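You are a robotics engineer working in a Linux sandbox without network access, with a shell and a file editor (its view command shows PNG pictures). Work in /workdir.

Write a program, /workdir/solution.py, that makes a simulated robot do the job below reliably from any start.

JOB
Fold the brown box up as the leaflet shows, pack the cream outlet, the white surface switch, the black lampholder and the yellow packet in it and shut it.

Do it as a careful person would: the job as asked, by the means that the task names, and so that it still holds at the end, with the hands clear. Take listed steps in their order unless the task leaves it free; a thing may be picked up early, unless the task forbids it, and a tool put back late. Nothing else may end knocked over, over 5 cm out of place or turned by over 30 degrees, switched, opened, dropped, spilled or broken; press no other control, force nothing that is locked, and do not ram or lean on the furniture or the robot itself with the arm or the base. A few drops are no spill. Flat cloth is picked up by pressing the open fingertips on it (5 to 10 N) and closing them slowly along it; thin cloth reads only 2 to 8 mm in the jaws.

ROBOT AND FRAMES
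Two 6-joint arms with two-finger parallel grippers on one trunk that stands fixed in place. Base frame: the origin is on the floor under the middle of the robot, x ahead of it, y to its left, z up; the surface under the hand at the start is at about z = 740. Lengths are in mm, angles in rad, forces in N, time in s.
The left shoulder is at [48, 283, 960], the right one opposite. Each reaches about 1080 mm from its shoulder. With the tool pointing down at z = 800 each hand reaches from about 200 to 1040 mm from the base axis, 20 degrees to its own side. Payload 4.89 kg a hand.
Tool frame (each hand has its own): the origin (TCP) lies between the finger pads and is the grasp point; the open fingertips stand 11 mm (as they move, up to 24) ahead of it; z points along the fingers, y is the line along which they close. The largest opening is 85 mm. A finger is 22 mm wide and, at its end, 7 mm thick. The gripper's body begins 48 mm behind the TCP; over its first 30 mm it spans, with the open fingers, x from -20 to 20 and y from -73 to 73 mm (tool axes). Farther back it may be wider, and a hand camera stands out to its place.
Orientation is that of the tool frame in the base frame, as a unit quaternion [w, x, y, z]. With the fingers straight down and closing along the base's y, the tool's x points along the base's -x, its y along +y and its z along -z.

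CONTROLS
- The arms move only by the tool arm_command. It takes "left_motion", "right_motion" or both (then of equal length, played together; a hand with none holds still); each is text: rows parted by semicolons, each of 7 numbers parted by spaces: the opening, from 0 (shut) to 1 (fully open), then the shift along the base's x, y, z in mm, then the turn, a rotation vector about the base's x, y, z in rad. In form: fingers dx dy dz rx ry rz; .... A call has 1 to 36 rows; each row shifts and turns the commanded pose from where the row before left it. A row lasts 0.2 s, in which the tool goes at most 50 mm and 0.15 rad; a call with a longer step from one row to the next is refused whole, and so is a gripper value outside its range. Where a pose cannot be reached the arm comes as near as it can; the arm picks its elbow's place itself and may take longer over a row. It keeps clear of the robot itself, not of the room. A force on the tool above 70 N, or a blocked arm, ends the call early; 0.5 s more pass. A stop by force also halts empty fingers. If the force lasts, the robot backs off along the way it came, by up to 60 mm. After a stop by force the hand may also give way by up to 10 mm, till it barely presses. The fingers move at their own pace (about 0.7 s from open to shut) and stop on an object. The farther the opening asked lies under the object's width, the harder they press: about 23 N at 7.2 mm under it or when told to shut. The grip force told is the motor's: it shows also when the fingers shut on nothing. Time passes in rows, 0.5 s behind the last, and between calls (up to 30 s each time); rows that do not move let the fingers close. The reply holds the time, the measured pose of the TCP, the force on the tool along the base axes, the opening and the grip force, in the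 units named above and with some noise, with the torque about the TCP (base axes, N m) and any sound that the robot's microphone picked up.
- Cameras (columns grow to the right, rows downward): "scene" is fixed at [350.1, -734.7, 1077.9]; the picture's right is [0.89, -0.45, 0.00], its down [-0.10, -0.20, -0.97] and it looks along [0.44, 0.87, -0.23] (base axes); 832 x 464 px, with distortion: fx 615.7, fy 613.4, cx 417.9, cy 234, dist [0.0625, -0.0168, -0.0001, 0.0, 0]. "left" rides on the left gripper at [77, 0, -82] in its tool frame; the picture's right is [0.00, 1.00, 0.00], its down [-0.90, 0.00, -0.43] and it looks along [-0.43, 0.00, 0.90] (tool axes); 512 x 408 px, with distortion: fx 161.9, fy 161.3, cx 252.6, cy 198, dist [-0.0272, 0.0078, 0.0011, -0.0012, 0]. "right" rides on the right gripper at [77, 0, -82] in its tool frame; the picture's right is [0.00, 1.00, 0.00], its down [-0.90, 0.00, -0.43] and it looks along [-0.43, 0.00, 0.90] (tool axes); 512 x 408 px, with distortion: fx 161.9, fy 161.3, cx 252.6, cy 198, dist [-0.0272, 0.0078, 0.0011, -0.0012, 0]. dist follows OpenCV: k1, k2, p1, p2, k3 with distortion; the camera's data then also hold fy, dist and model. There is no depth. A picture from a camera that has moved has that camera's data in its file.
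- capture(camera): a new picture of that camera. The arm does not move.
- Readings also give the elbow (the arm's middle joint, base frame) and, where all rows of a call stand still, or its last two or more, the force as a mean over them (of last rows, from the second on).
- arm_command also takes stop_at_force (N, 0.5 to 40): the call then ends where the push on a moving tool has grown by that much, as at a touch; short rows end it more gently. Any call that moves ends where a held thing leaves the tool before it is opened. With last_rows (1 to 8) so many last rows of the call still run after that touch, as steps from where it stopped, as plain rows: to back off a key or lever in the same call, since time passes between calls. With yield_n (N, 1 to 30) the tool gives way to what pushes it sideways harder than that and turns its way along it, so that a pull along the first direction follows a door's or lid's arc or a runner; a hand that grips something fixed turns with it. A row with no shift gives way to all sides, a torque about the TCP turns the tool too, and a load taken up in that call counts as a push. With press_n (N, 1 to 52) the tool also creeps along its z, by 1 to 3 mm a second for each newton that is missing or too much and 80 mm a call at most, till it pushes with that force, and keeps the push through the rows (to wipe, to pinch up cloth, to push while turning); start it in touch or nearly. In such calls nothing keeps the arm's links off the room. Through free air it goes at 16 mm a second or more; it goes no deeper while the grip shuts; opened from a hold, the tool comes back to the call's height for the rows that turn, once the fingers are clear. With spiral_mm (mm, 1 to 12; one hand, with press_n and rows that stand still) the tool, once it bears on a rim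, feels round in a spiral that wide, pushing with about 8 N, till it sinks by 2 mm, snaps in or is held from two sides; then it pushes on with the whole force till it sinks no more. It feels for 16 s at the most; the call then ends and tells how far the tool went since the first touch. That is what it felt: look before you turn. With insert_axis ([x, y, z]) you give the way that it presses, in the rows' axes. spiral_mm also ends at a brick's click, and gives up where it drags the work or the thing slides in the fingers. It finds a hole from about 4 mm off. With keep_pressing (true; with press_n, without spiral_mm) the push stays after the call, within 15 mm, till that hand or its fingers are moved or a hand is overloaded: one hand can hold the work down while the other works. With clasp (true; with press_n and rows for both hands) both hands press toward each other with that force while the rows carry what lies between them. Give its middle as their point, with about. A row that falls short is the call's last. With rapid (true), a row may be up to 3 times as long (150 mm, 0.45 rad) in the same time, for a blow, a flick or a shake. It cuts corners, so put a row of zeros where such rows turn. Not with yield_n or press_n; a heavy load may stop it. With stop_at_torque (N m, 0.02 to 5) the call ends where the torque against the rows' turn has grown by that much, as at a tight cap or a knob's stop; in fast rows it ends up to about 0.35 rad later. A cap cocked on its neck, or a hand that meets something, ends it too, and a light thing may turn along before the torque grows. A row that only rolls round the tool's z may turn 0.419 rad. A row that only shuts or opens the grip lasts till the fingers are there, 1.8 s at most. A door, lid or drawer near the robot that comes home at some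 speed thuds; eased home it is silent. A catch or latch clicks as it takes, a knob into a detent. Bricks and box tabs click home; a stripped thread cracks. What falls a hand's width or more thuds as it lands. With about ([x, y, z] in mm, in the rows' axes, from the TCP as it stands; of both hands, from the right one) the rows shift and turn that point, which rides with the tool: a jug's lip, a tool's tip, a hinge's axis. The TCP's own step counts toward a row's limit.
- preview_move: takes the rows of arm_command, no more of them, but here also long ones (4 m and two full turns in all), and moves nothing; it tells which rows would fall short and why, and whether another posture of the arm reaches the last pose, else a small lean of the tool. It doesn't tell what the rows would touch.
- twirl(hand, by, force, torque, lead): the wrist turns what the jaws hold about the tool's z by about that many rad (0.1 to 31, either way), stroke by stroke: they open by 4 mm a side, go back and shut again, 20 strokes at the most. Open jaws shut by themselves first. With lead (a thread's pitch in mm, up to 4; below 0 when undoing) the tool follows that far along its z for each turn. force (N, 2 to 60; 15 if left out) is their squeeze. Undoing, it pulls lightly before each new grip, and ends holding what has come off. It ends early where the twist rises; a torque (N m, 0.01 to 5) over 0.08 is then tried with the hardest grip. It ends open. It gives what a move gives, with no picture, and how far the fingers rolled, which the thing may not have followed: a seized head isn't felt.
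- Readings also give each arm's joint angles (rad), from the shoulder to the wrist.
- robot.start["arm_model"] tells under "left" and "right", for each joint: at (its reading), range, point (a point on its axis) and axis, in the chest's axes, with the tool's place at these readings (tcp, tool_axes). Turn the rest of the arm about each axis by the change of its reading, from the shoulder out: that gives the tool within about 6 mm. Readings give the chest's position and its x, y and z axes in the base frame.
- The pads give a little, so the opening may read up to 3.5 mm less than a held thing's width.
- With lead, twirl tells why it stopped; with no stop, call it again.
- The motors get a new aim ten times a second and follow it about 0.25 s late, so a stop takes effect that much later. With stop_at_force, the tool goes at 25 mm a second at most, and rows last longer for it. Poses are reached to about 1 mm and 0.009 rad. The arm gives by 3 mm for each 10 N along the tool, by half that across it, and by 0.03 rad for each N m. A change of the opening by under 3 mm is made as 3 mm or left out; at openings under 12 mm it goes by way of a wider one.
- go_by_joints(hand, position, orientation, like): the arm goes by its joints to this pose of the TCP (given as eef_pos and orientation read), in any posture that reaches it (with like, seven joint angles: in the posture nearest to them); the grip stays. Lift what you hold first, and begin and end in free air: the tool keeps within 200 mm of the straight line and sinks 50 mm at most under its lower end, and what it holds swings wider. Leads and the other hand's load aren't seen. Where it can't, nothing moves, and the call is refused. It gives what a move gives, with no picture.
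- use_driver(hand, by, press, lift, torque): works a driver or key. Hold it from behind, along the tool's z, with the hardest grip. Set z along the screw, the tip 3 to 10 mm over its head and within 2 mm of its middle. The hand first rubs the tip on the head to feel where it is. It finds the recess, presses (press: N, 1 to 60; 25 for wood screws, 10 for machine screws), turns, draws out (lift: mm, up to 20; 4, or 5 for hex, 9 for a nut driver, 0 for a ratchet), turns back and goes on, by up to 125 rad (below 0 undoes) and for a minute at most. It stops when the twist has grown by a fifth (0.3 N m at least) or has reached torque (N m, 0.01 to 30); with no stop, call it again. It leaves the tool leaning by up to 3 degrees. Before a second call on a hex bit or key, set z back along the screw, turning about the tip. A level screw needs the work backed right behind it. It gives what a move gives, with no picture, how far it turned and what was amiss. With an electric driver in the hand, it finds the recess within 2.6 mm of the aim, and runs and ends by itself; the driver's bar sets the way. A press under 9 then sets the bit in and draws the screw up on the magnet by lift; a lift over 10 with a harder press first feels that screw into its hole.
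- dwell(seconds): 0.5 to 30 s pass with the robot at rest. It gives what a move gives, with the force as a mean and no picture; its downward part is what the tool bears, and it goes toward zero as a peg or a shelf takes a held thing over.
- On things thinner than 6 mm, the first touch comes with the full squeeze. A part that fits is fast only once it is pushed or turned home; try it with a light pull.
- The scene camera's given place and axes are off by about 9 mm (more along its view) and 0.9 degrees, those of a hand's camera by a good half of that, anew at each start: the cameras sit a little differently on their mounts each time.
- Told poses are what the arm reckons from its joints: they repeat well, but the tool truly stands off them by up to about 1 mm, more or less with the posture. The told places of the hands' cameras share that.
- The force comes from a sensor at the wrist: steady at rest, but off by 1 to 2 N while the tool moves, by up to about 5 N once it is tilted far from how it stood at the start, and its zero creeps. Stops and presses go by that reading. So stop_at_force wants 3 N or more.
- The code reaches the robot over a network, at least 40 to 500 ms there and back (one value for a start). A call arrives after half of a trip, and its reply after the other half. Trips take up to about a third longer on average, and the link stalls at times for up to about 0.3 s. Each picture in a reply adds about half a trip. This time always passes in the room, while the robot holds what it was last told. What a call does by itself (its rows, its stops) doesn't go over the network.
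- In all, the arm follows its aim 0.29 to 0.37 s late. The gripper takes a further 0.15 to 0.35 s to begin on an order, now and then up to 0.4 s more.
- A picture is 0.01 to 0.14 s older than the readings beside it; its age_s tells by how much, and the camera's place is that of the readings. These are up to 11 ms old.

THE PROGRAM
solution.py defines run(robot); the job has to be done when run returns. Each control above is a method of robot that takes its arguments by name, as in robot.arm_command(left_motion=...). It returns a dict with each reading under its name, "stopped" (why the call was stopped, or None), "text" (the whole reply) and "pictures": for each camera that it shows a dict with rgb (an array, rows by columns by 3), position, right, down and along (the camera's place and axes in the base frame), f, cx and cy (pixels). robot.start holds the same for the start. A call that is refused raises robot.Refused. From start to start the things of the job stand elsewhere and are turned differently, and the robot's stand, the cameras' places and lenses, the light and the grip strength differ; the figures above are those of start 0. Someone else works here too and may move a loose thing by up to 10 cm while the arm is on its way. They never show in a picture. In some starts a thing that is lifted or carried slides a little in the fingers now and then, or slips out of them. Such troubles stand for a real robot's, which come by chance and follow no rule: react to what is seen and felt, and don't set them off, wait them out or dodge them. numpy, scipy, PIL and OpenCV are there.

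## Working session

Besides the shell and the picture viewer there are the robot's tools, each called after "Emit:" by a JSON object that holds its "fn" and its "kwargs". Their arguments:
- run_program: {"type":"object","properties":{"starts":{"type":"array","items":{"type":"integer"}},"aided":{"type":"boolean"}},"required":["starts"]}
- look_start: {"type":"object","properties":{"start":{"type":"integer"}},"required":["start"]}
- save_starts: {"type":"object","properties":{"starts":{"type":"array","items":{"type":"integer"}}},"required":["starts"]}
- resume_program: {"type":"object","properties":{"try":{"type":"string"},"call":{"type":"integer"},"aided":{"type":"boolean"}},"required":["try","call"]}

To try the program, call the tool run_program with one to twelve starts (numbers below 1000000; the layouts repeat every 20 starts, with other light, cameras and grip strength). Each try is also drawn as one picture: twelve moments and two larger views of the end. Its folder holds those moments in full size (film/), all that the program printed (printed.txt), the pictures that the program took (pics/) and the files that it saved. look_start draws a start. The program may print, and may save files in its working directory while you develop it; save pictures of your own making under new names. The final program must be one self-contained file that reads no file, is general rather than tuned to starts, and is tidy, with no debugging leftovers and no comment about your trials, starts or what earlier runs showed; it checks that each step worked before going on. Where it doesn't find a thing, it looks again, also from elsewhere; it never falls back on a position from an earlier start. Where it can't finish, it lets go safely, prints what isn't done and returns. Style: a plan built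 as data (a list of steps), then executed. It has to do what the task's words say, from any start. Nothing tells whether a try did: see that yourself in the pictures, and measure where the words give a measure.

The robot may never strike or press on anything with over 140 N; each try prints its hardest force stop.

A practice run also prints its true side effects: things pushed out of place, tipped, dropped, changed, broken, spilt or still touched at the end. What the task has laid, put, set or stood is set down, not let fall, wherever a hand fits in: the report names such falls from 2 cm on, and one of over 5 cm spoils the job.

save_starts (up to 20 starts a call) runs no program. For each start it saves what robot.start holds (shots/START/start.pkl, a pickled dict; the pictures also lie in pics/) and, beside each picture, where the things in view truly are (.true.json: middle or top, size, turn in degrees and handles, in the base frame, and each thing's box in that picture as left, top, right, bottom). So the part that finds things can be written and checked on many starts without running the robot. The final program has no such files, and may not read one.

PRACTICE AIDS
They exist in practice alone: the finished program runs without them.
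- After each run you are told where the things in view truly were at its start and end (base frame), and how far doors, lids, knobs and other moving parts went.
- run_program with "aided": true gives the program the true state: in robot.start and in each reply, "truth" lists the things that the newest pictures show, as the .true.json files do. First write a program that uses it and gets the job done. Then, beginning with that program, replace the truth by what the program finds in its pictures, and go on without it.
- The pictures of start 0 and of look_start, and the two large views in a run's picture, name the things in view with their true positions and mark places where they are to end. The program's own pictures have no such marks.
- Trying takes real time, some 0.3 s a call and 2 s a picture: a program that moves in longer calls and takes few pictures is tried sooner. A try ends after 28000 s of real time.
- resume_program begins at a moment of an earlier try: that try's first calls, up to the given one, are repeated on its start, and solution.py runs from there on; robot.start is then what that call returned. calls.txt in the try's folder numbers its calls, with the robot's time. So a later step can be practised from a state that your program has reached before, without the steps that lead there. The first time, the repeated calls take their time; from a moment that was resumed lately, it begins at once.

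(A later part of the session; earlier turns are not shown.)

View /workdir/my/leaf.png

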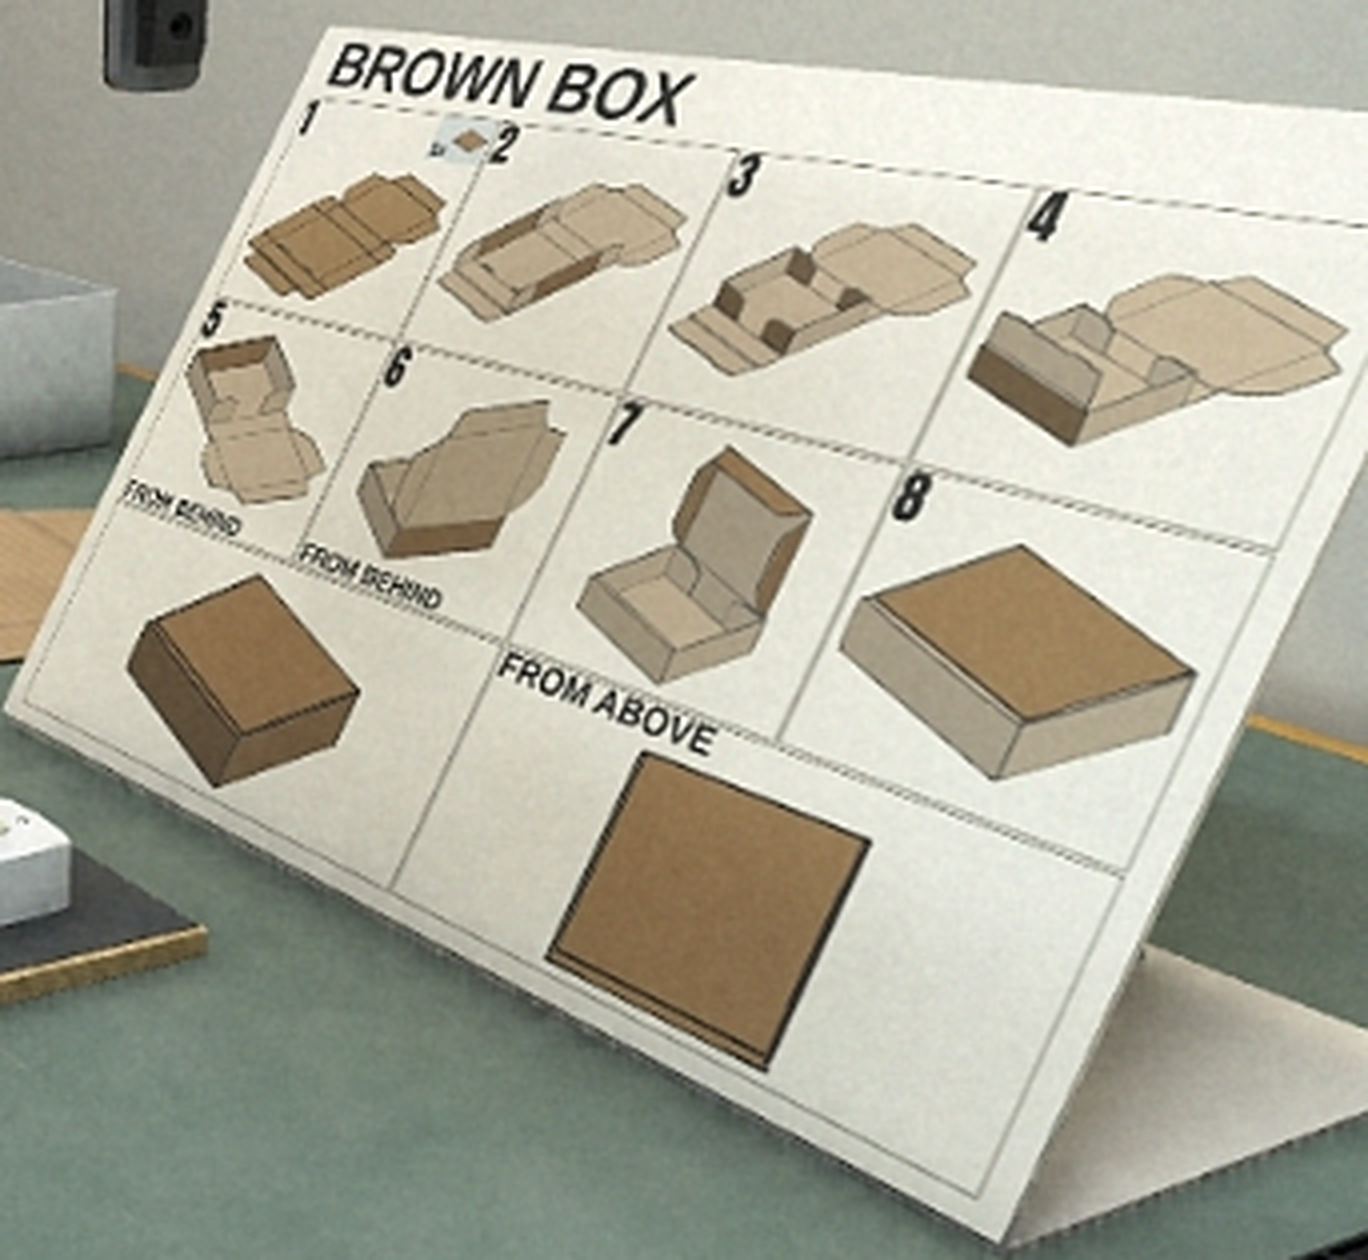

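View /workdir/my/all_scene.png

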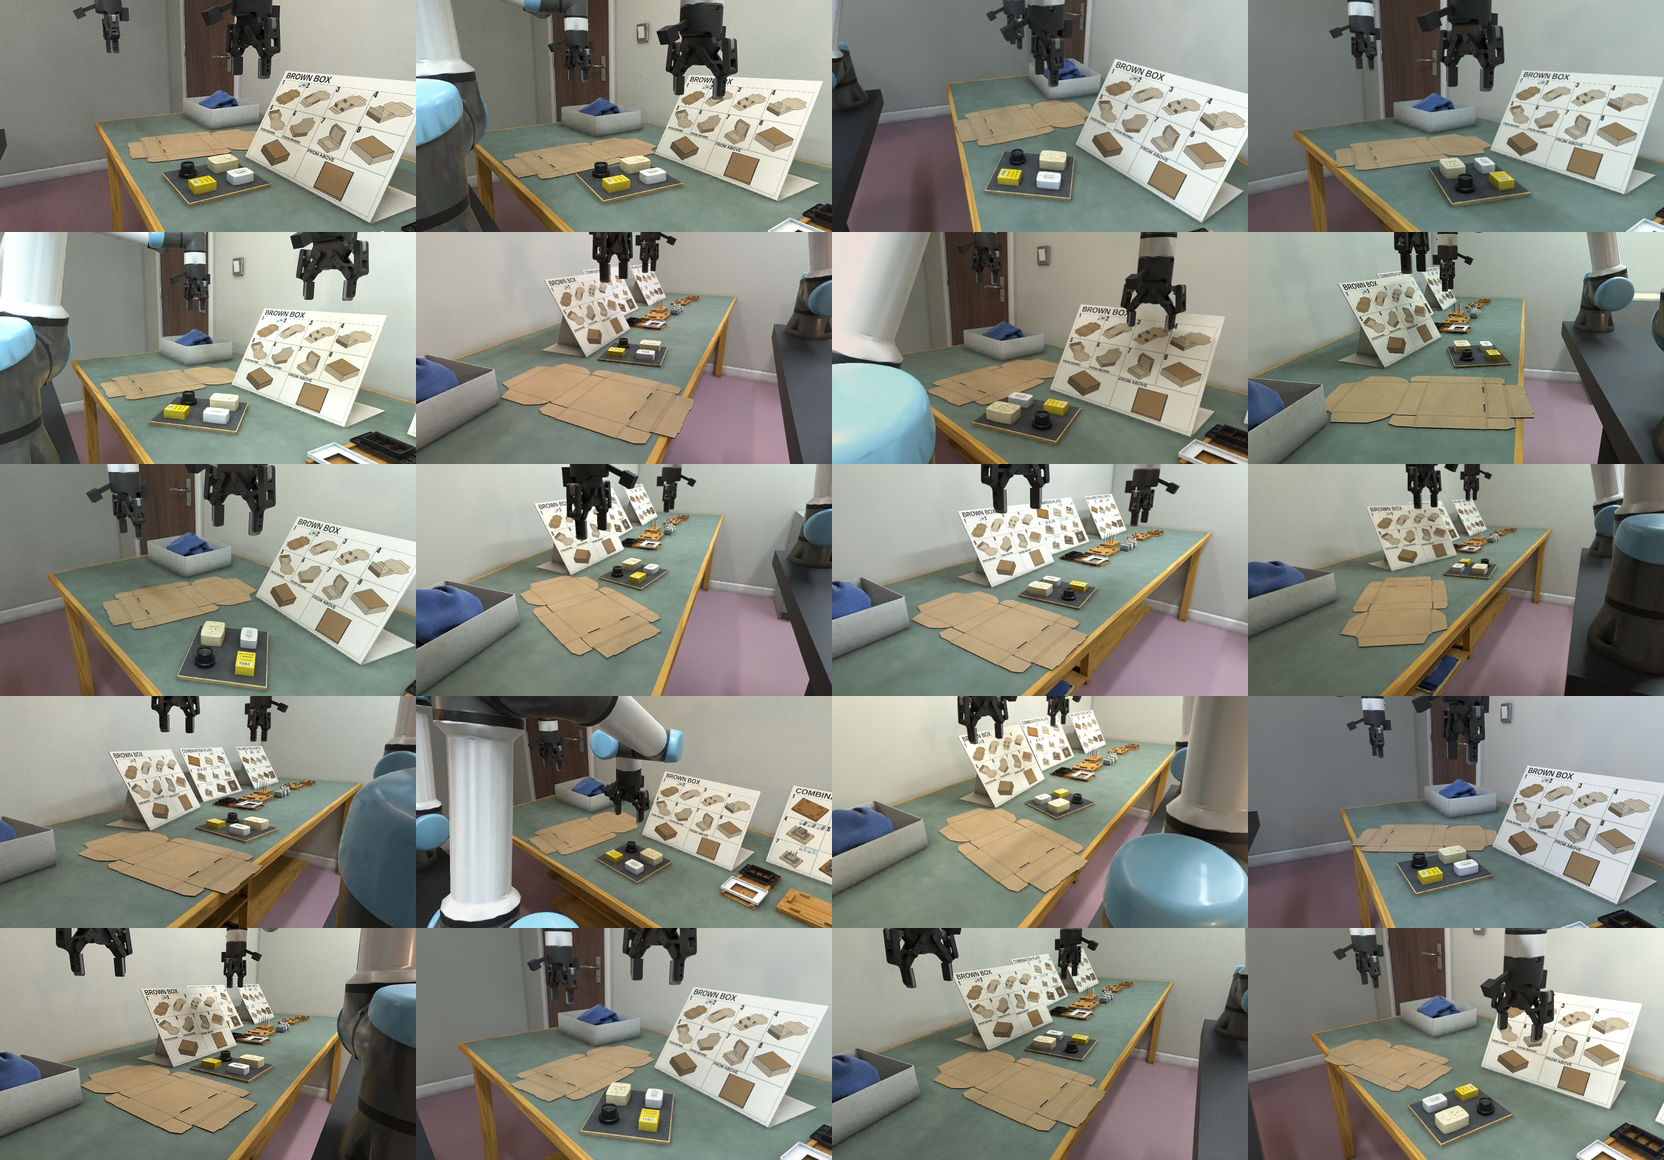

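View /workdir/my/all_left.png

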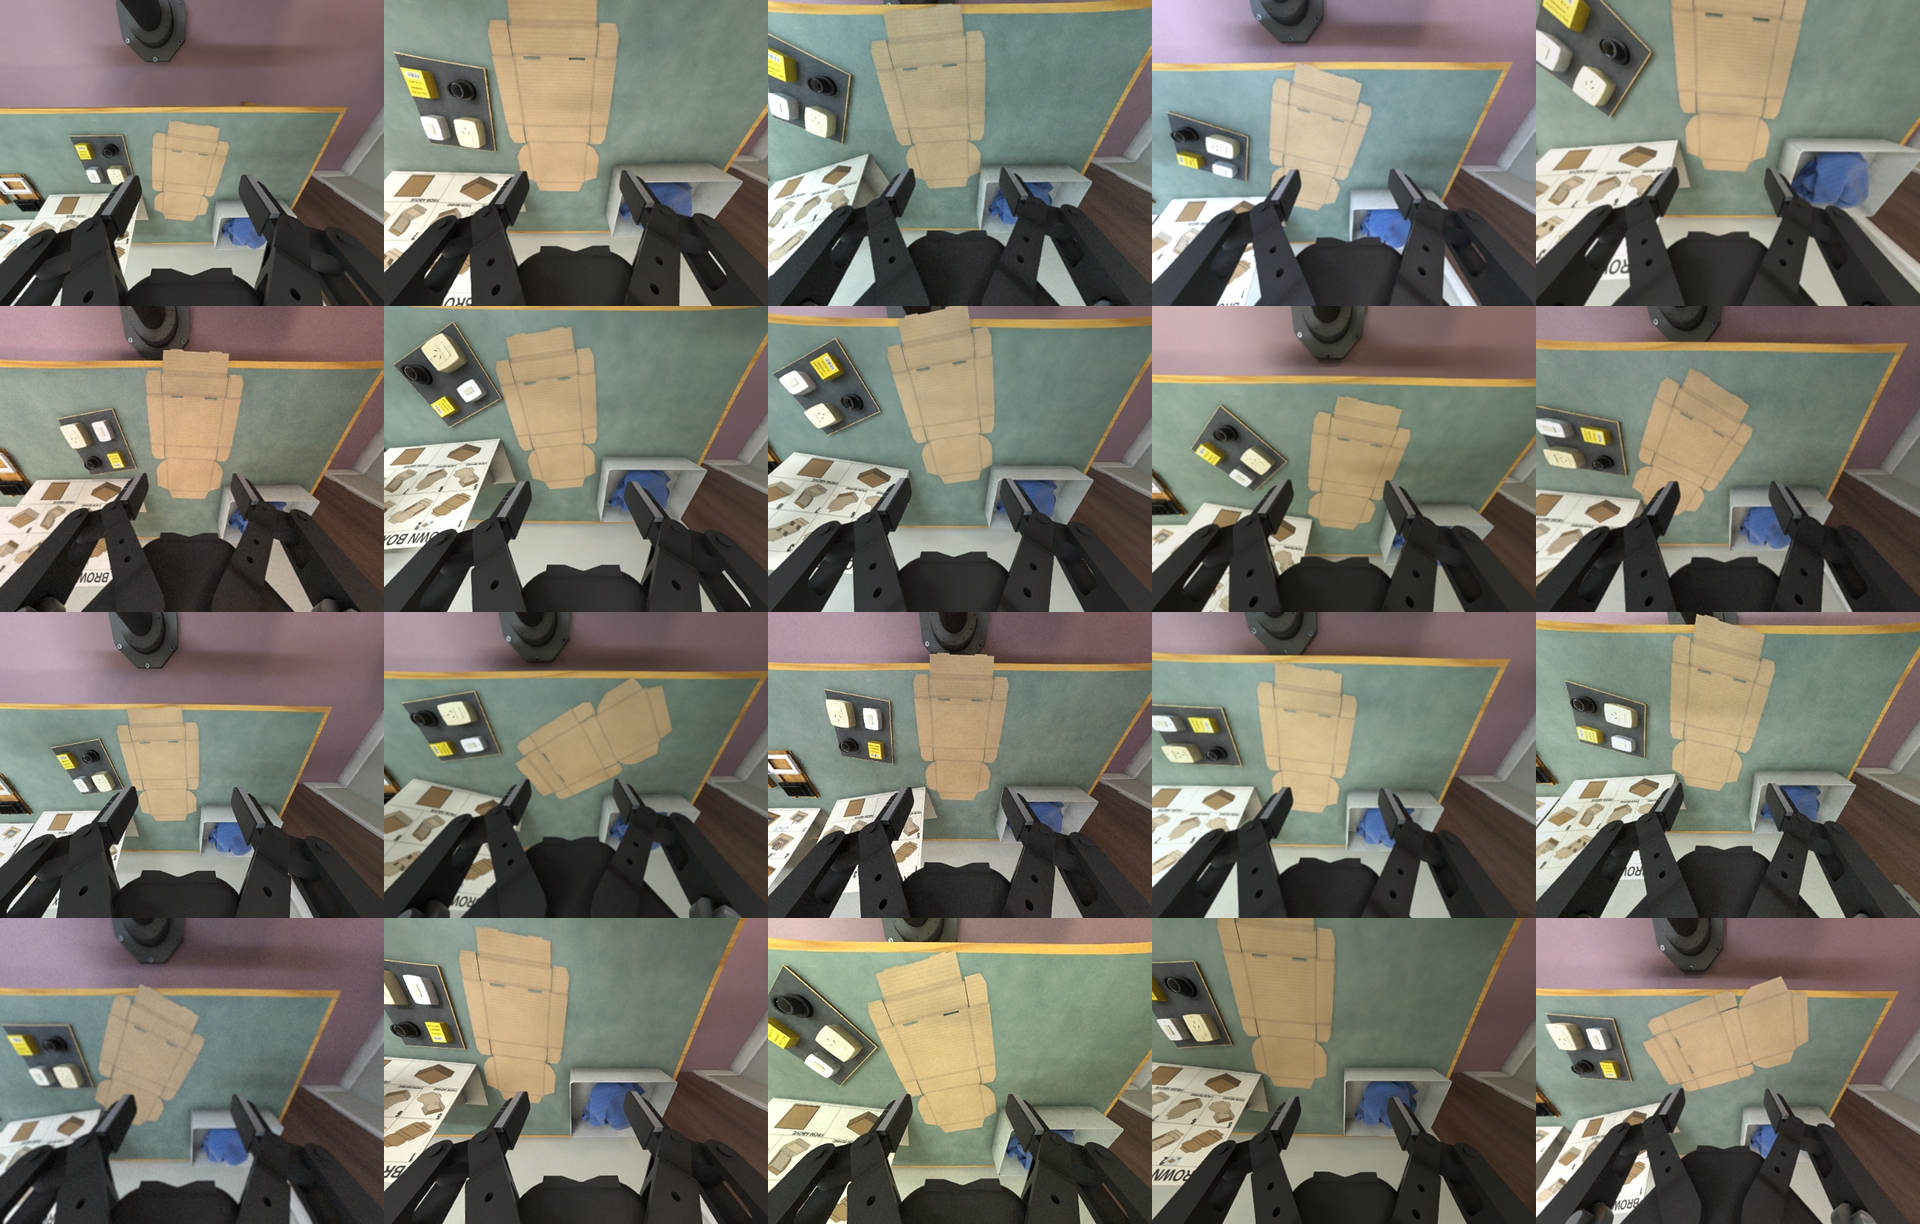

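```bash
cd /workdir; python3 -c "
import json,pickle,numpy as np
# hinge data of all box parts in the box frame (u: along front wall to the left, v: from front to lid)
seen={}
for i in range(20):
    T={}
    for c in ['scene','left','right']:
        for t in json.load(open(f'shots/{i}/pics/000_{c}.true.json'))['things']: T[t['name']]=t
    b=T['brown box']; c=np.array(b['centre'][:2]); 
    l=np.array(T['brown box inner wall']['centre'][:2]); 
    a=np.radians(b['yaw']+90)
    X=np.array([np.cos(a),np.sin(a)]); Y=np.array([-X[1],X[0]])
    if (l-c)@X>0: X=-X;Y=-Y
    f=lambda p:[(np.array(p[:2])-c)@X,(np.array(p[:2])-c)@Y]
    print(i,np.round(np.degrees(np.arctan2(X[1],X[0]))),[n for n in T if not n.startswith('brown')][4:])
    for n,t in T.items():
        if n.startswith('brown'):
            d=seen.setdefault(n,{})
            for k in ['centre','pivot','top']:
                if k in t: d.setdefault(k,[]).append(f(t[k]))
            if 'handles' in t: d.setdefault('h',[]).append(f(t['handles'][0]))
            if 'shut_open' in t: d['so']=[t['shut_open']]
for n,d in seen.items(): print(n,{k:np.round(np.mean(v,0),1).tolist() for k,v in d.items()})
"; python3 -c "import scipy,cv2,numpy;print(scipy.__version__,cv2.__version__,numpy.__version__)"; python3 -c "import mujoco" ; python3 -c "import matplotlib"; which gcc g++ cc
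```

```text
0 -8.0 ['small black board', 'card box leaflet', 'white face plate']
1.16.1 4.12.0 2.3.5Traceback (most recent call last):
  File "<string>", line 10, in <module>
    l=np.array(T['brown box inner wall']['centre'][:2]);
               ~^^^^^^^^^^^^^^^^^^^^^^^^
KeyError: 'brown box inner wall'
Traceback (most recent call last):
  File "<string>", line 1, in <module>
    import matplotlib
ModuleNotFoundError: No module named 'matplotlib'
which: no gcc in (/usr/local/sbin:/usr/local/bin:/usr/sbin:/usr/bin:/sbin:/bin)
which: no g++ in (/usr/local/sbin:/usr/local/bin:/usr/sbin:/usr/bin:/sbin:/bin)
which: no cc in (/usr/local/sbin:/usr/local/bin:/usr/sbin:/usr/bin:/sbin:/bin)
```

```bash
cd /workdir; python3 -c "
import importlib.metadata as m
print(sorted((d.metadata['Name'],d.version) for d in m.distributions()))"
python3 -c "
import json,pickle,numpy as np
seen={}
for i in range(20):
    T={}
    for c in ['scene','left','right']:
        for t in json.load(open(f'shots/{i}/pics/000_{c}.true.json'))['things']: T[t['name']]=t
    b=T['brown box']; c=np.array(b['centre'][:2]); 
    a=np.radians(b['yaw']+90)
    X=np.array([np.cos(a),np.sin(a)]); Y=np.array([-X[1],X[0]])
    f=lambda p:[(np.array(p[:2])-c)@X,(np.array(p[:2])-c)@Y]
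    print(i,np.round(np.degrees(np.arctan2(X[1],X[0]))),[n[10:] for n in T if n.startswith('brown')])
    for n,t in T.items():
        if n.startswith('brown'):
            d=seen.setdefault(n,{})
            for k in ['centre','pivot','top']:
                if k in t: d.setdefault(k,[]).append(f(t[k]))
            if 'handles' in t: d.setdefault('h',[]).append(f(t['handles'][0]))
            if 'shut_open' in t: d['so']=[t['shut_open']]
for n,d in seen.items(): print(n,{k:np.round(np.median(v,0),1).tolist() for k,v in d.items()})
" | cut -c1-220
```

```text
[('PyOpenGL', '3.1.10'), ('absl-py', '2.2.2'), ('etils', '1.12.0'), ('fsspec', '2024.12.0'), ('glfw', '2.10.0'), ('importlib_resources', '6.4.4'), ('mujoco', '3.10.0'), ('numpy', '2.3.5'), ('opencv-python-headless', '4.12.0.88'), ('pillow', '12.3.0'), ('scipy', '1.16.1'), ('typing_extensions', '4.15.0'), ('zipp', '3.21.0')]
0 -8.0 ['', 'inside', 'inner wall', 'wall top', 'front wall', 'right front ear', 'left front ear', 'right side', 'left side']
1 -2.0 ['', 'inside', 'back wall', 'left back ear', 'left side', 'lid', 'left lid wing', 'right back ear', 'right side', 'front wall', 'left front ear']
2 4.0 ['', 'inside', 'left back ear', 'back wall', 'left side', 'left lid wing', 'lid', 'front wall', 'left front ear', 'right back ear', 'right side']
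3 -16.0 ['', 'inside', 'left front ear', 'front wall', 'wall top', 'left side', 'inner wall', 'right front ear', 'left back ear', 'right side', 'back wall']
4 -3.0 ['', 'inside', 'back wall', 'lid', 'right back ear', 'right lid wing', 'left lid wing', 'left back ear', 'lid flap', 'right side']
5 -2.0 ['', 'inside', 'back wall', 'front wall', 'right side', 'left side', 'wall top', 'right back ear', 'right front ear', 'left back ear']
6 7.0 ['', 'inside', 'left back ear', 'left side', 'back wall', 'left lid wing', 'lid', 'left front ear']
7 9.0 ['', 'inside', 'back wall', 'left back ear', 'lid', 'left side', 'right back ear', 'left lid wing']
8 -10.0 ['', 'inside', 'right front ear', 'front wall', 'wall top', 'inner wall', 'right side', 'left front ear', 'left side', 'right back ear', 'back wall']
9 -30.0 ['', 'inside', 'front wall', 'left front ear', 'wall top', 'inner wall', 'left side', 'right front ear', 'right side', 'left back ear', 'back wall']
10 2.0 ['', 'inside', 'left front ear', 'front wall', 'wall top', 'inner wall', 'left side', 'right front ear', 'left back ear', 'back wall', 'right side']
11 120.0 ['', 'inside', 'left side', 'left back ear', 'back wall', 'left front ear', 'left lid wing', 'front wall', 'lid', 'wall top']
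12 -1.0 ['', 'inside', 'back wall', 'right side', 'front wall', 'left side', 'right back ear', 'wall top', 'left back ear', 'right front ear', 'left front ear']
13 -7.0 ['', 'inside', 'left side', 'left front ear', 'front wall', 'left back ear', 'wall top', 'inner wall', 'back wall', 'right side', 'right front ear']
14 -12.0 ['', 'inside', 'back wall', 'left back ear', 'left side', 'lid', 'left lid wing', 'right back ear']
15 -27.0 ['', 'inside', 'left front ear', 'front wall', 'wall top', 'inner wall', 'left side', 'right front ear', 'left back ear', 'right side', 'back wall']
16 -8.0 ['', 'inside', 'left side', 'left back ear', 'left front ear', 'back wall', 'left lid wing', 'front wall']
17 13.0 ['', 'inside', 'left side', 'front wall', 'left front ear', 'back wall', 'left back ear', 'wall top', 'inner wall', 'right side', 'right front ear', 'right back ear']
18 -5.0 ['', 'inside', 'left back ear', 'left lid wing', 'left side', 'right back ear', 'back wall', 'right side', 'lid']
19 108.0 ['', 'inside', 'back wall', 'left back ear', 'left side', 'lid', 'right back ear', 'right side', 'left lid wing', 'front wall']
brown box {'centre': [0.0, 0.0]}
brown box inside {'top': [2.0, 0.2]}
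brown box inner wall {'centre': [-161.8, 0.8], 'pivot': [-137.5, 0.8], 'h': [-177.9, 0.8], 'so': [90.0, 0.0]}
brown box wall top {'centre': [-134.2, 0.7], 'pivot': [-131.1, 0.7], 'so': [90.0, 0.0]}
brown box front wall {'centre': [-106.2, 0.3], 'pivot': [-81.9, 0.5], 'so': [90.0, 0.0]}
brown box right front ear {'centre': [-107.9, -115.3], 'pivot': [-79.0, -116.2], 'h': [-130.7, -110.8], 'so': [90.0, 0.0]}
brown box left front ear {'centre': [-107.3, 116.5], 'pivot': [-77.9, 117.3], 'h': [-129.9, 106.8], 'so': [90.0, 0.0]}
brown box right side {'centre': [-0.8, -116.0], 'pivot': [-0.4, -91.4], 'so': [90.0, 0.0]}
brown box left side {'centre': [0.1, 116.2], 'pivot': [0.2, 91.4], 'so': [90.0, 0.0]}
brown box back wall {'centre': [106.2, 0.0], 'pivot': [81.5, -0.1], 'so': [90.0, 0.0]}
brown box left back ear {'centre': [106.0, 115.8], 'pivot': [78.4, 116.6], 'h': [126.8, 105.8], 'so': [90.0, 0.0]}
brown box lid {'centre': [207.4, -0.5], 'pivot': [130.4, -0.2], 'so': [90.0, 0.0]}
brown box left lid wing {'centre': [210.4, 105.5], 'pivot': [207.4, 86.7], 'h': [221.9, 119.8], 'so': [90.0, 0.0]}
brown box right back ear {'centre': [105.4, -116.4], 'pivot': [78.0, -117.0], 'h': [126.1, -112.2], 'so': [90.0, 0.0]}
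brown box right lid wing {'centre': [208.9, -107.2], 'pivot': [205.9, -88.3], 'h': [220.7, -121.6], 'so': [90.0, 0.0]}
brown box lid flap {'centre': [303.5, -2.1], 'pivot': [283.5, -2.2], 'h': [316.6, -2.4], 'so': [90.0, 0.0]}
```

```bash
cd /workdir; mkdir -p dev; cat > dev/lib0.py <<'EOF'
import numpy as np, time, json, pickle
from scipy.spatial.transform import Rotation as Rot, Slerp
np.set_printoptions(precision=1, suppress=True, linewidth=200)
def quat2R(q): return Rot.from_quat([q[1],q[2],q[3],q[0]]).as_matrix()
def R2quat(R):
    q=Rot.from_matrix(R).as_quat(); return [float(q[3]),float(q[0]),float(q[1]),float(q[2])]
def rot(axis,deg):
    a=np.array(axis,float); return Rot.from_rotvec(a/np.linalg.norm(a)*np.radians(deg)).as_matrix()
DOWN=np.diag([-1.,1.,-1.])
class Bot:
    def __init__(s,robot):
        s.r=robot; s.last=robot.start
        s.g={h:min(1,s.last[h+'_grip_width']/85) for h in('left','right')}
    def p(s,h): return np.array(s.last[h+'_eef_pos'],float)
    def R(s,h): return quat2R(s.last[h+'_orientation'])
    def f(s,h): return np.array(s.last[h+'_ft_force'],float)
    def go(s,h,p=None,R=None,g=None,step=45,**kw):
        p0,R0=s.p(h),s.R(h)
        p=p0 if p is None else np.array(p,float); R=R0 if R is None else R
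        if g is not None: s.g[h]=g
        d=p-p0; rv=Rot.from_matrix(R@R0.T).as_rotvec()
        n=int(max(1,np.ceil(np.linalg.norm(d)/step),np.ceil(np.linalg.norm(rv)/0.14)))
        row=' '.join('%.5f'%v for v in [s.g[h],*(d/n),*(rv/n)])
        while n>0:
            k=min(n,36); n-=k
            s.last=s.r.arm_command(**{h+'_motion':';'.join([row]*k)},**kw)
            if s.last['stopped']: print('stopped',s.last['stopped']); break
        return s.last
    def cap(s,c,name=None):
        r=s.r.capture(camera=c)
        if name: pickle.dump(r,open(name+'.pkl','wb'))
        return r
EOF
cat > dev/e1.py <<'EOF'
def run(robot):
    b=Bot(robot)
    t=time.time()
    r=b.go('left',[700,238,950],DOWN@rot([0,1,0],0))
    print(r['text']); print(r.keys(), r['pictures'].keys(), time.time()-t)
    a=np.radians(-8); X=np.array([np.cos(a),np.sin(a),0]); Y=np.array([-X[1],X[0],0]); c=np.array([719,238,740.])
    R=rot([0,0,1],-8)@rot([0,1,0],25.5)@DOWN
    cam=np.array([77,0,-82.])
    for i,(x,y,z) in enumerate([(60,0,270),(-60,0,170),(60,0,170),(220,0,170)]):
        b.go('left',c+X*x+Y*y+[0,0,z]-R@cam,R)
        r=b.cap('left','blank%d'%i)
        print(r['text'][:200]); print([ (t['name'],t.get('centre'),t.get('pivot'),t.get('handles')) for t in r.get('truth',[]) if 'lid' in t['name']], time.time()-t)
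    b.go('left',[600,238,1000],DOWN)
    R=rot([0,1,0],-35)@DOWN
    b.go('right',[740,-180,950],R); b.cap('right','leaf0')
    b.go('right',[800,-80,930],R); b.cap('right','leaf1')
    b.go('right',[800,-280,930],R); b.cap('right','leaf2')
    b.go('right',[600,-240,1000],DOWN)
    # gripper shape as seen by the scene camera
    for g in (1,0.5,0):
        b.go('right',[450,-450,1000],rot([0,0,1],63.4+180-360+180)@DOWN,g=g); b.go('right'); r=b.cap('scene','grip%d'%(g*10))
        print(g,r['right_grip_width'],r['right_eef_pos'])
    b.go('right',[450,-450,1000],rot([0,0,1],-26.6)@DOWN); r=b.cap('scene','gripside')
EOF
cat dev/lib0.py dev/e1.py > solution.py
```

```text
(no output)
```

Emit:
{"fn": "run_program", "kwargs": {"starts": [0], "aided": true}}

```text
start 0: the program crashed; ended at 21 s after 20 calls; force stops 0; side effects: none; picture: runs/002_start0/film.png
truly, at the start (base frame, mm): brown box middle [719.0, 238.0, 741.0], turned -98.0 degrees; cream outlet middle [730.0, -35.0, 765.0], turned -90.0 degrees; brown box inside top [721.0, 238.0, 743.0], turned -98.0 degrees; white surface switch middle [730.0, -127.0, 763.0], turned -90.0 degrees; black lampholder middle [625.0, -35.0, 766.0], turned -90.0 degrees; yellow packet middle [625.0, -127.0, 761.0], turned -90.0 degrees; small black board middle [680.0, -80.0, 745.0], turned -90.0 degrees; brown box inner wall middle [559.0, 262.0, 741.0], turned to -0.0 degrees (shut 90.0, open 0.0); card box leaflet middle [946.0, -180.0, 873.0], turned -88.0 degrees; brown box wall top middle [586.0, 258.0, 741.0], turned to -0.0 degrees (shut 90.0, open 0.0); brown box front wall middle [614.0, 254.0, 741.0], turned to -0.0 degrees (shut 90.0, open 0.0); brown box right front ear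 middle [596.0, 139.0, 741.0], turned to -0.0 degrees (shut 90.0, open 0.0); brown box left front ear middle [630.0, 368.0, 741.0], turned to -0.0 degrees (shut 90.0, open 0.0); white face plate middle [790.0, -495.0, 757.0], turned -90.0 degrees; brown box right side middle [702.0, 123.0, 741.0], turned to 0.0 degrees (shut 90.0, open 0.0); brown box left side middle [736.0, 353.0, 741.0], turned to 0.0 degrees (shut 90.0, open 0.0)
truly, at the end (base frame, mm): brown box middle [719.0, 238.0, 741.0], turned -98.0 degrees; cream outlet middle [730.0, -35.0, 765.0], turned -90.0 degrees; brown box inside top [721.0, 238.0, 743.0], turned -98.0 degrees; white surface switch middle [730.0, -127.0, 763.0], turned -90.0 degrees; black lampholder middle [625.0, -35.0, 766.0], turned -90.0 degrees; yellow packet middle [625.0, -127.0, 761.0], turned -90.0 degrees; brown box front wall middle [614.0, 254.0, 741.0], turned to -0.0 degrees (shut 90.0, open 0.0); brown box wall top middle [586.0, 258.0, 741.0], turned to -0.0 degrees (shut 90.0, open 0.0); brown box inner wall middle [559.0, 262.0, 741.0], turned to -0.0 degrees (shut 90.0, open 0.0); brown box right front ear middle [596.0, 139.0, 741.0], turned to -0.0 degrees (shut 90.0, open 0.0); brown box left front ear middle [630.0, 368.0, 741.0], turned to -0.0 degrees (shut 90.0, open 0.0); brown box right side middle [702.0, 123.0, 741.0], turned to 0.0 degrees (shut 90.0, open 0.0); brown box left side middle [736.0, 353.0, 741.0], turned to 0.0 degrees (shut 90.0, open 0.0); brown box back wall middle [824.0, 222.0, 741.0], turned to -0.0 degrees (shut 90.0, open 0.0); brown box right back ear middle [806.0, 107.0, 741.0], turned to 0.0 degrees (shut 90.0, open 0.0); brown box left back ear middle [841.0, 337.0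, 741.0], turned to 0.0 degrees (shut 90.0, open 0.0)
truly, parts that move: brown box inner wall turns from 90 (shut) to 0 (open) degrees: -0 at the start, -0 to -0 on the way, -0 at the end; brown box wall top turns from 90 (shut) to 0 (open) degrees: -0 at the start, -0 to -0 on the way, -0 at the end; brown box front wall turns from 90 (shut) to 0 (open) degrees: -0 at the start, -0 to -0 on the way, -0 at the end; brown box right front ear turns from 90 (shut) to 0 (open) degrees: -0 at the start, -0 to -0 on the way, -0 at the end; brown box left front ear turns from 90 (shut) to 0 (open) degrees: -0 at the start, -0 to -0 on the way, -0 at the end; brown box right side turns from 90 (shut) to 0 (open) degrees: 0 at the start, 0 to 0 on the way, 0 at the end; brown box left side turns from 90 (shut) to 0 (open) degrees: 0 at the start, 0 to 0 on the way, 0 at the end; brown box back wall turns from 90 (shut) to 0 (open) degrees: -0 at the start, -0 to -0 on the way, -0 at the end
ion: [0.0, 0.0, 1.0, 0.0]
right_ft_force: [0.1, 0.0, 0.1]
right_torque: [-0.01, 0.01, 0.0]
right_grip_width: 85.2
right_grasp_force: 0.0
right_joint angles: [0.073, 0.353, 0.0, 1.428, 1.78, 1.571, 0.073]
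right_elbow: [206.0, -402.0, 1359.0]
left joints allow a turn about the tool's z of: [3.142, -2.967]
chest position: [0.3, 0.1, 959.9]
chest axes: [[1.0, -0.0001, -0.0001], [0.0001, 1.0, 0.0], [0.0001, 0.0, 1.0]]
dict_keys(['stopped', 'text', 'time_s', 'left_eef_pos', 'left_orientation', 'left_ft_force', 'left_torque', 'left_grip_width', 'left_grasp_force', 'left_joint angles', 'left_elbow', 'right_eef_pos', 'right_orientation', 'right_ft_force', 'right_torque', 'right_grip_width', 'right_grasp_force', 'right_joint angles', 'right_elbow', "left joints allow a turn about the tool's z of", 'chest position', 'chest axes', 'truth', 'pictures']) dict_keys([]) 1.1219432353973389
taken
[('brown box lid', [924.0, 207.0, 741.0], [848.0, 218.0, 741.0], None), ('brown box left lid wing', [943.0, 311.0, 741.0], [937.0, 293.0, 741.0], [[956.0, 324.0, 741.0]]), ('brown box right lid wing', [911.0, 102.0, 741.0], [911.0, 121.0, 741.0], [[921.0, 86.0, 741.0]]), ('brown box lid flap', [1019.0, 193.0, 741.0], [999.0, 196.0, 741.0], [[1032.0, 191.0, 741.0]])] 2.537874460220337
taken
[] 4.211218595504761
taken
[('brown box lid', [924.0, 207.0, 741.0], [848.0, 218.0, 741.0], None), ('brown box right lid wing', [911.0, 102.0, 741.0], [911.0, 121.0, 741.0], [[921.0, 86.0, 741.0]]), ('brown box left lid wing', [943.0, 311.0, 741.0], [937.0, 293.0, 741.0], [[956.0, 324.0, 741.0]]), ('brown box lid flap', [1019.0, 193.0, 741.0], [999.0, 196.0, 741.0], [[1032.0, 191.0, 741.0]])] 5.438182592391968
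taken
[('brown box lid', [924.0, 207.0, 741.0], [848.0, 218.0, 741.0], None), ('brown box right lid wing', [911.0, 102.0, 741.0], [911.0, 121.0, 741.0], [[921.0, 86.0, 741.0]]), ('brown box left lid wing', [943.0, 311.0, 741.0], [937.0, 293.0, 741.0], [[956.0, 324.0, 741.0]]), ('brown box lid flap', [1019.0, 193.0, 741.0], [999.0, 196.0, 741.0], [[1032.0, 191.0, 741.0]])] 6.5887463092803955
Traceback (most recent call last):
  File "solution.py", line 54, in run
    print(g,r['right_grip_width'],r['right_eef_pos'])
            ~^^^^^^^^^^^^^^^^^^^^
KeyError: 'right_grip_width'
```

```bash
cd /workdir; ls runs/002_start0 runs/002_start0/pics | tr '\n' ' '; cat runs/002_start0/calls.txt | cut -c1-150 | head -5
cat > dev/viz.py <<'EOF'
import numpy as np, cv2, pickle
def project(c,P):
    d=np.asarray(P,float)-c['position']
    z=d@c['along']; x=d@c['right']/z; y=d@c['down']/z
    k1,k2,p1,p2,k3=c['dist']; r2=x*x+y*y; k=1+r2*(k1+r2*(k2+r2*k3))
    xd=x*k+2*p1*x*y+p2*(r2+2*x*x); yd=y*k+p1*(r2+2*y*y)+2*p2*x*y
    return np.stack([c['cx']+c['f']*xd,c['cy']+c['fy']*yd],-1)
def rect(c,o,X,Y,xr,yr,s=3):
    xs=np.arange(xr[0],xr[1],1/s); ys=np.arange(yr[1],yr[0],-1/s)
    P=o+xs[None,:,None]*X+ys[:,None,None]*Y
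    uv=project(c,P).astype(np.float32)
    return cv2.remap(c['rgb'],uv[...,0],uv[...,1],cv2.INTER_CUBIC)
def grid(im,xr,yr,s,st=20):
    im=im.copy()
    for x in range(int(np.ceil(xr[0]/st))*st,xr[1],st):
        u=int((x-xr[0])*s); cv2.line(im,(u,0),(u,8),(255,255,255),1); cv2.putText(im,str(x),(u-10,20),0,0.33,(255,255,255),1)
        for y in range(int(np.ceil(yr[0]/st))*st,yr[1],st): cv2.circle(im,(u,int((yr[1]-y)*s)),1,(255,0,0),-1)
    for y in range(int(np.ceil(yr[0]/st))*st,yr[1],st):
        v=int((yr[1]-y)*s); cv2.putText(im,str(y),(2,v+3),0,0.33,(255,255,255),1)
    return im
def save(n,im): cv2.imwrite(n,im[...,::-1])
EOF
python3 -c "
import sys; sys.path.insert(0,'dev')
from viz import *
a=np.radians(-8.4); X=np.array([np.cos(a),np.sin(a),0]); Y=np.array([-X[1],X[0],0]); c=np.array([719,238,743.])
L=lambda n:pickle.load(open('runs/002_start0/'+n+'.pkl','rb'))['pictures']
ims=[rect(L('blank1')['left'],c,X,Y,(-200,0),(-155,155)),rect(L('blank2')['left'],c,X,Y,(0,140),(-155,155)),rect(L('blank3')['left'],c,X,Y,(140,340),(-155,155))]
save('my/blank.png',grid(np.hstack(ims),(-200,340),(-155,155),3))
save('my/leafs.png',cv2.resize(np.hstack([L('leaf1')['right']['rgb'][:280],L('leaf2')['right']['rgb'][:280]])[::-1,::-1],None,fx=1.8,fy=1.8,interpolation=cv2.INTER_CUBIC))
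"
```

```text
runs/002_start0: blank0.pkl blank1.pkl blank2.pkl blank3.pkl calls.txt film film.png grip10.pkl leaf0.pkl leaf1.pkl leaf2.pkl pics printed.txt solution.py  runs/002_start0/pics: 000_left.json 000_left.png 000_right.json 000_right.png 000_scene.json 000_scene.png 003_left.json 003_left.png 006_left.json 006_left.png 008_left.json 008_left.png 010_left.json 010_left.png 014_right.json 014_right.png 016_right.json 016_right.png 019_right.json 019_right.png 024_scene.json 024_scene.png 1 1.9 s arm_command
2 3.6 s arm_command
3 3.7 s capture
4 5.2 s arm_command
5 5.3 s capture
```

View /workdir/my/blank.png

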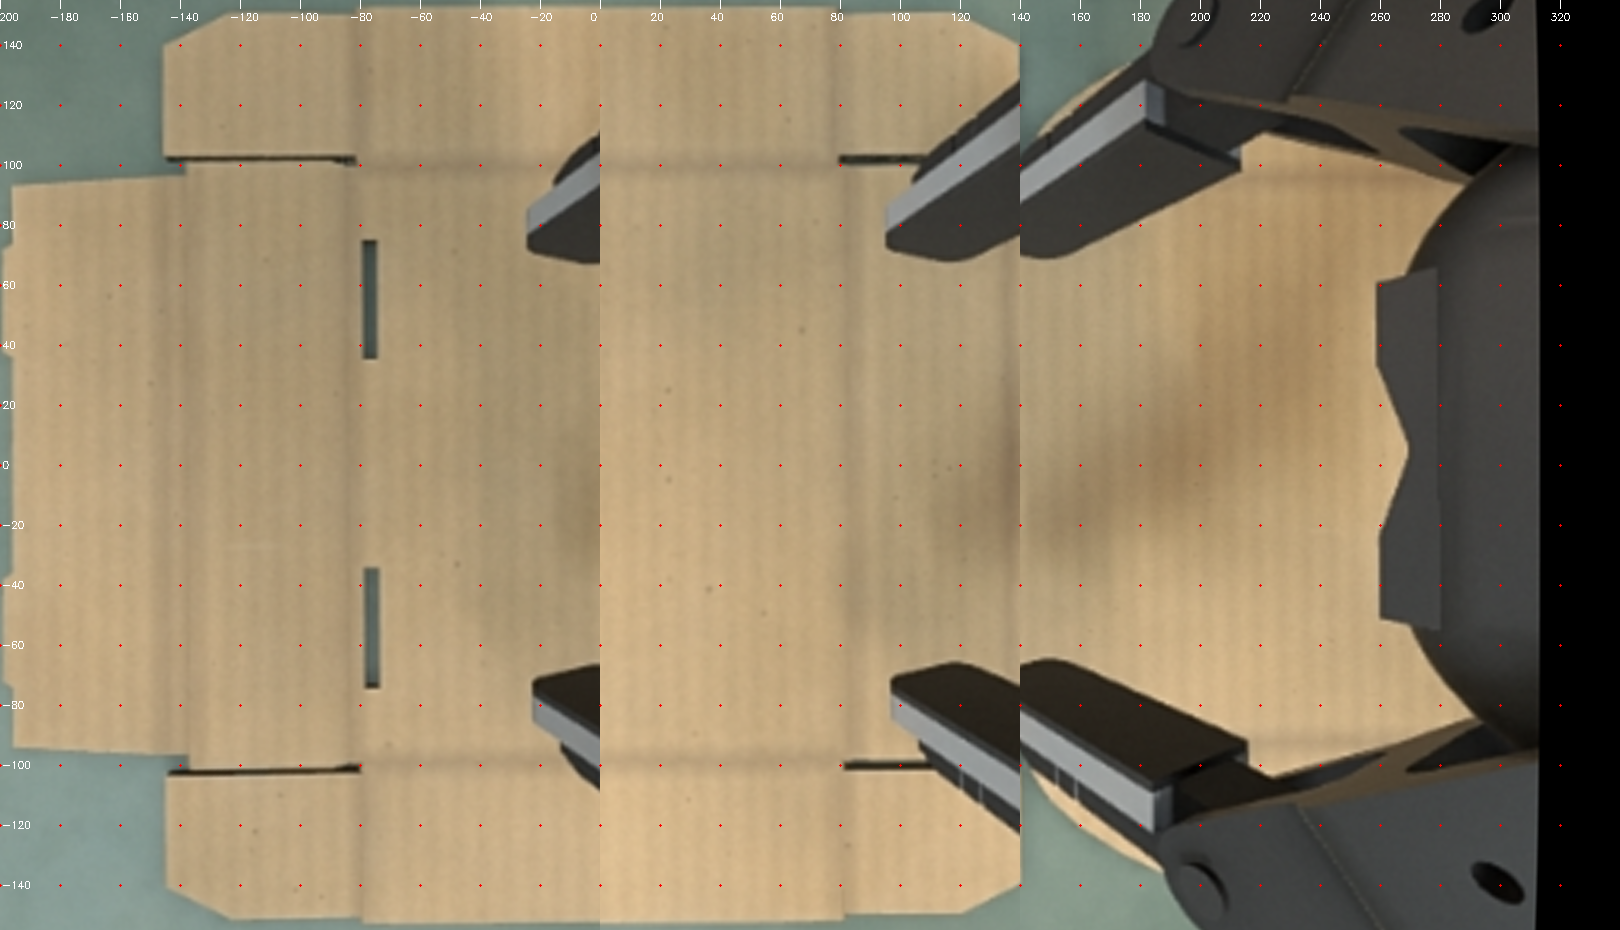

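View /workdir/my/leafs.png

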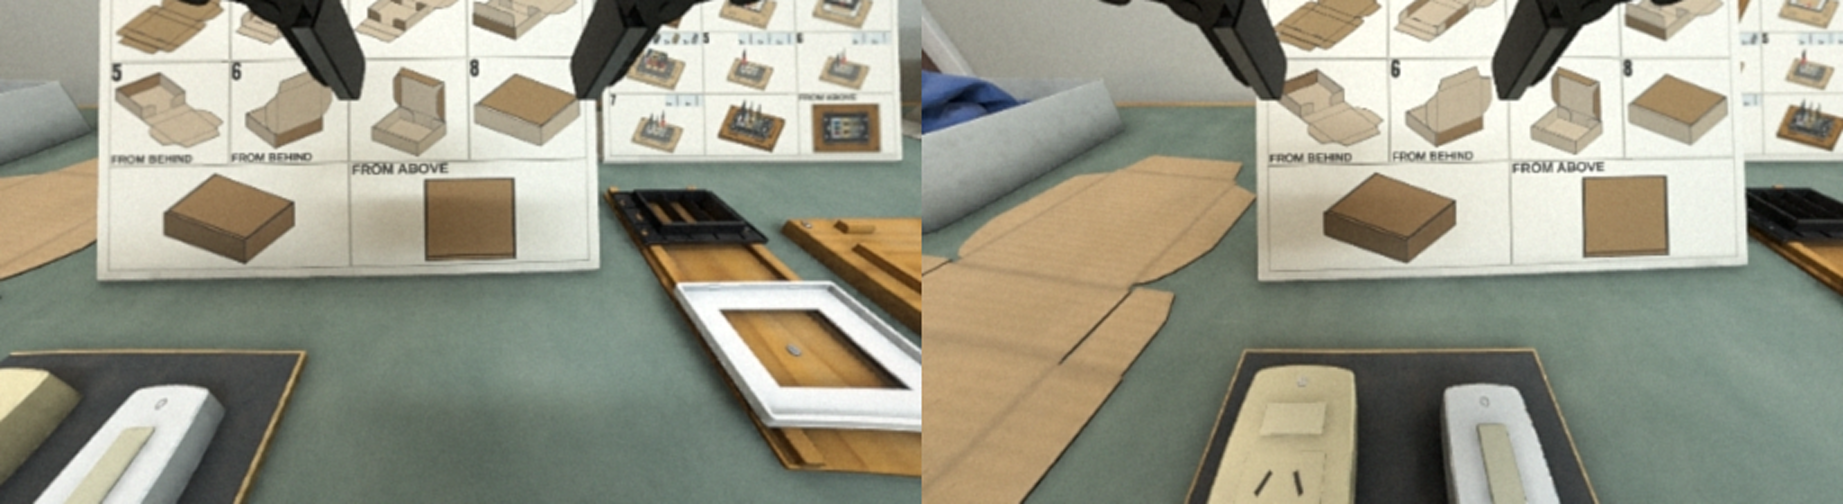

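```bash
cd /workdir; cat > dev/e1.py <<'EOF'
def run(robot):
    b=Bot(robot)
    a=np.radians(-8.4); X=np.array([np.cos(a),np.sin(a),0]); Y=np.array([-X[1],X[0],0]); c=np.array([719,238,740.])
    cam=np.array([77,0,-82.])
    for i,(x,y,z,yaw,pit) in enumerate([(60,0,330,0,0),(-120,0,160,0,0),(0,0,160,0,0),(110,0,160,0,0),(210,0,170,0,0),(210,0,200,60,0),(60,0,260,90,0),(-80,0,180,90,0),(-80,0,180,-60,0),(60,0,260,-90,0),(200,0,200,-60,0)]):
        R=rot([0,0,1],-8.4+yaw)@rot([0,1,0],pit)@DOWN
        b.go('left',c+X*x+Y*y+[0,0,z]-R@cam,R)
        r=b.cap('left','blank%d'%i)
    b.go('left',[600,238,1000],DOWN)
    for g in (1,0.5,0):
        b.go('right',[500,-430,990],rot([0,0,1],63.4)@DOWN,g=g); b.go('right'); r=b.cap('scene','grip%d'%(g*10))
        print(g,b.last['right_grip_width'],b.p('right')); pickle.dump(b.last,open('st%d.pkl'%(g*10),'wb'))
    b.go('right',[500,-430,990],rot([0,0,1],-26.6)@DOWN); r=b.cap('scene','grip1'); pickle.dump(b.last,open('st1.pkl','wb'))
    # tip height by touch
    for g in (0,0.3,0.6,1):
        b.go('right',[560,-300,790],DOWN,g=g); b.go('right')
        r=b.go('right',[560,-300,740],step=2,stop_at_force=4)
        r=b.last=robot.dwell(seconds=0.5)
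        print(g,r['right_grip_width'],b.p('right'),b.f('right'))
    b.go('right',[560,-300,890])
EOF
cat dev/lib0.py dev/e1.py > solution.py
```

```text
(no output)
```

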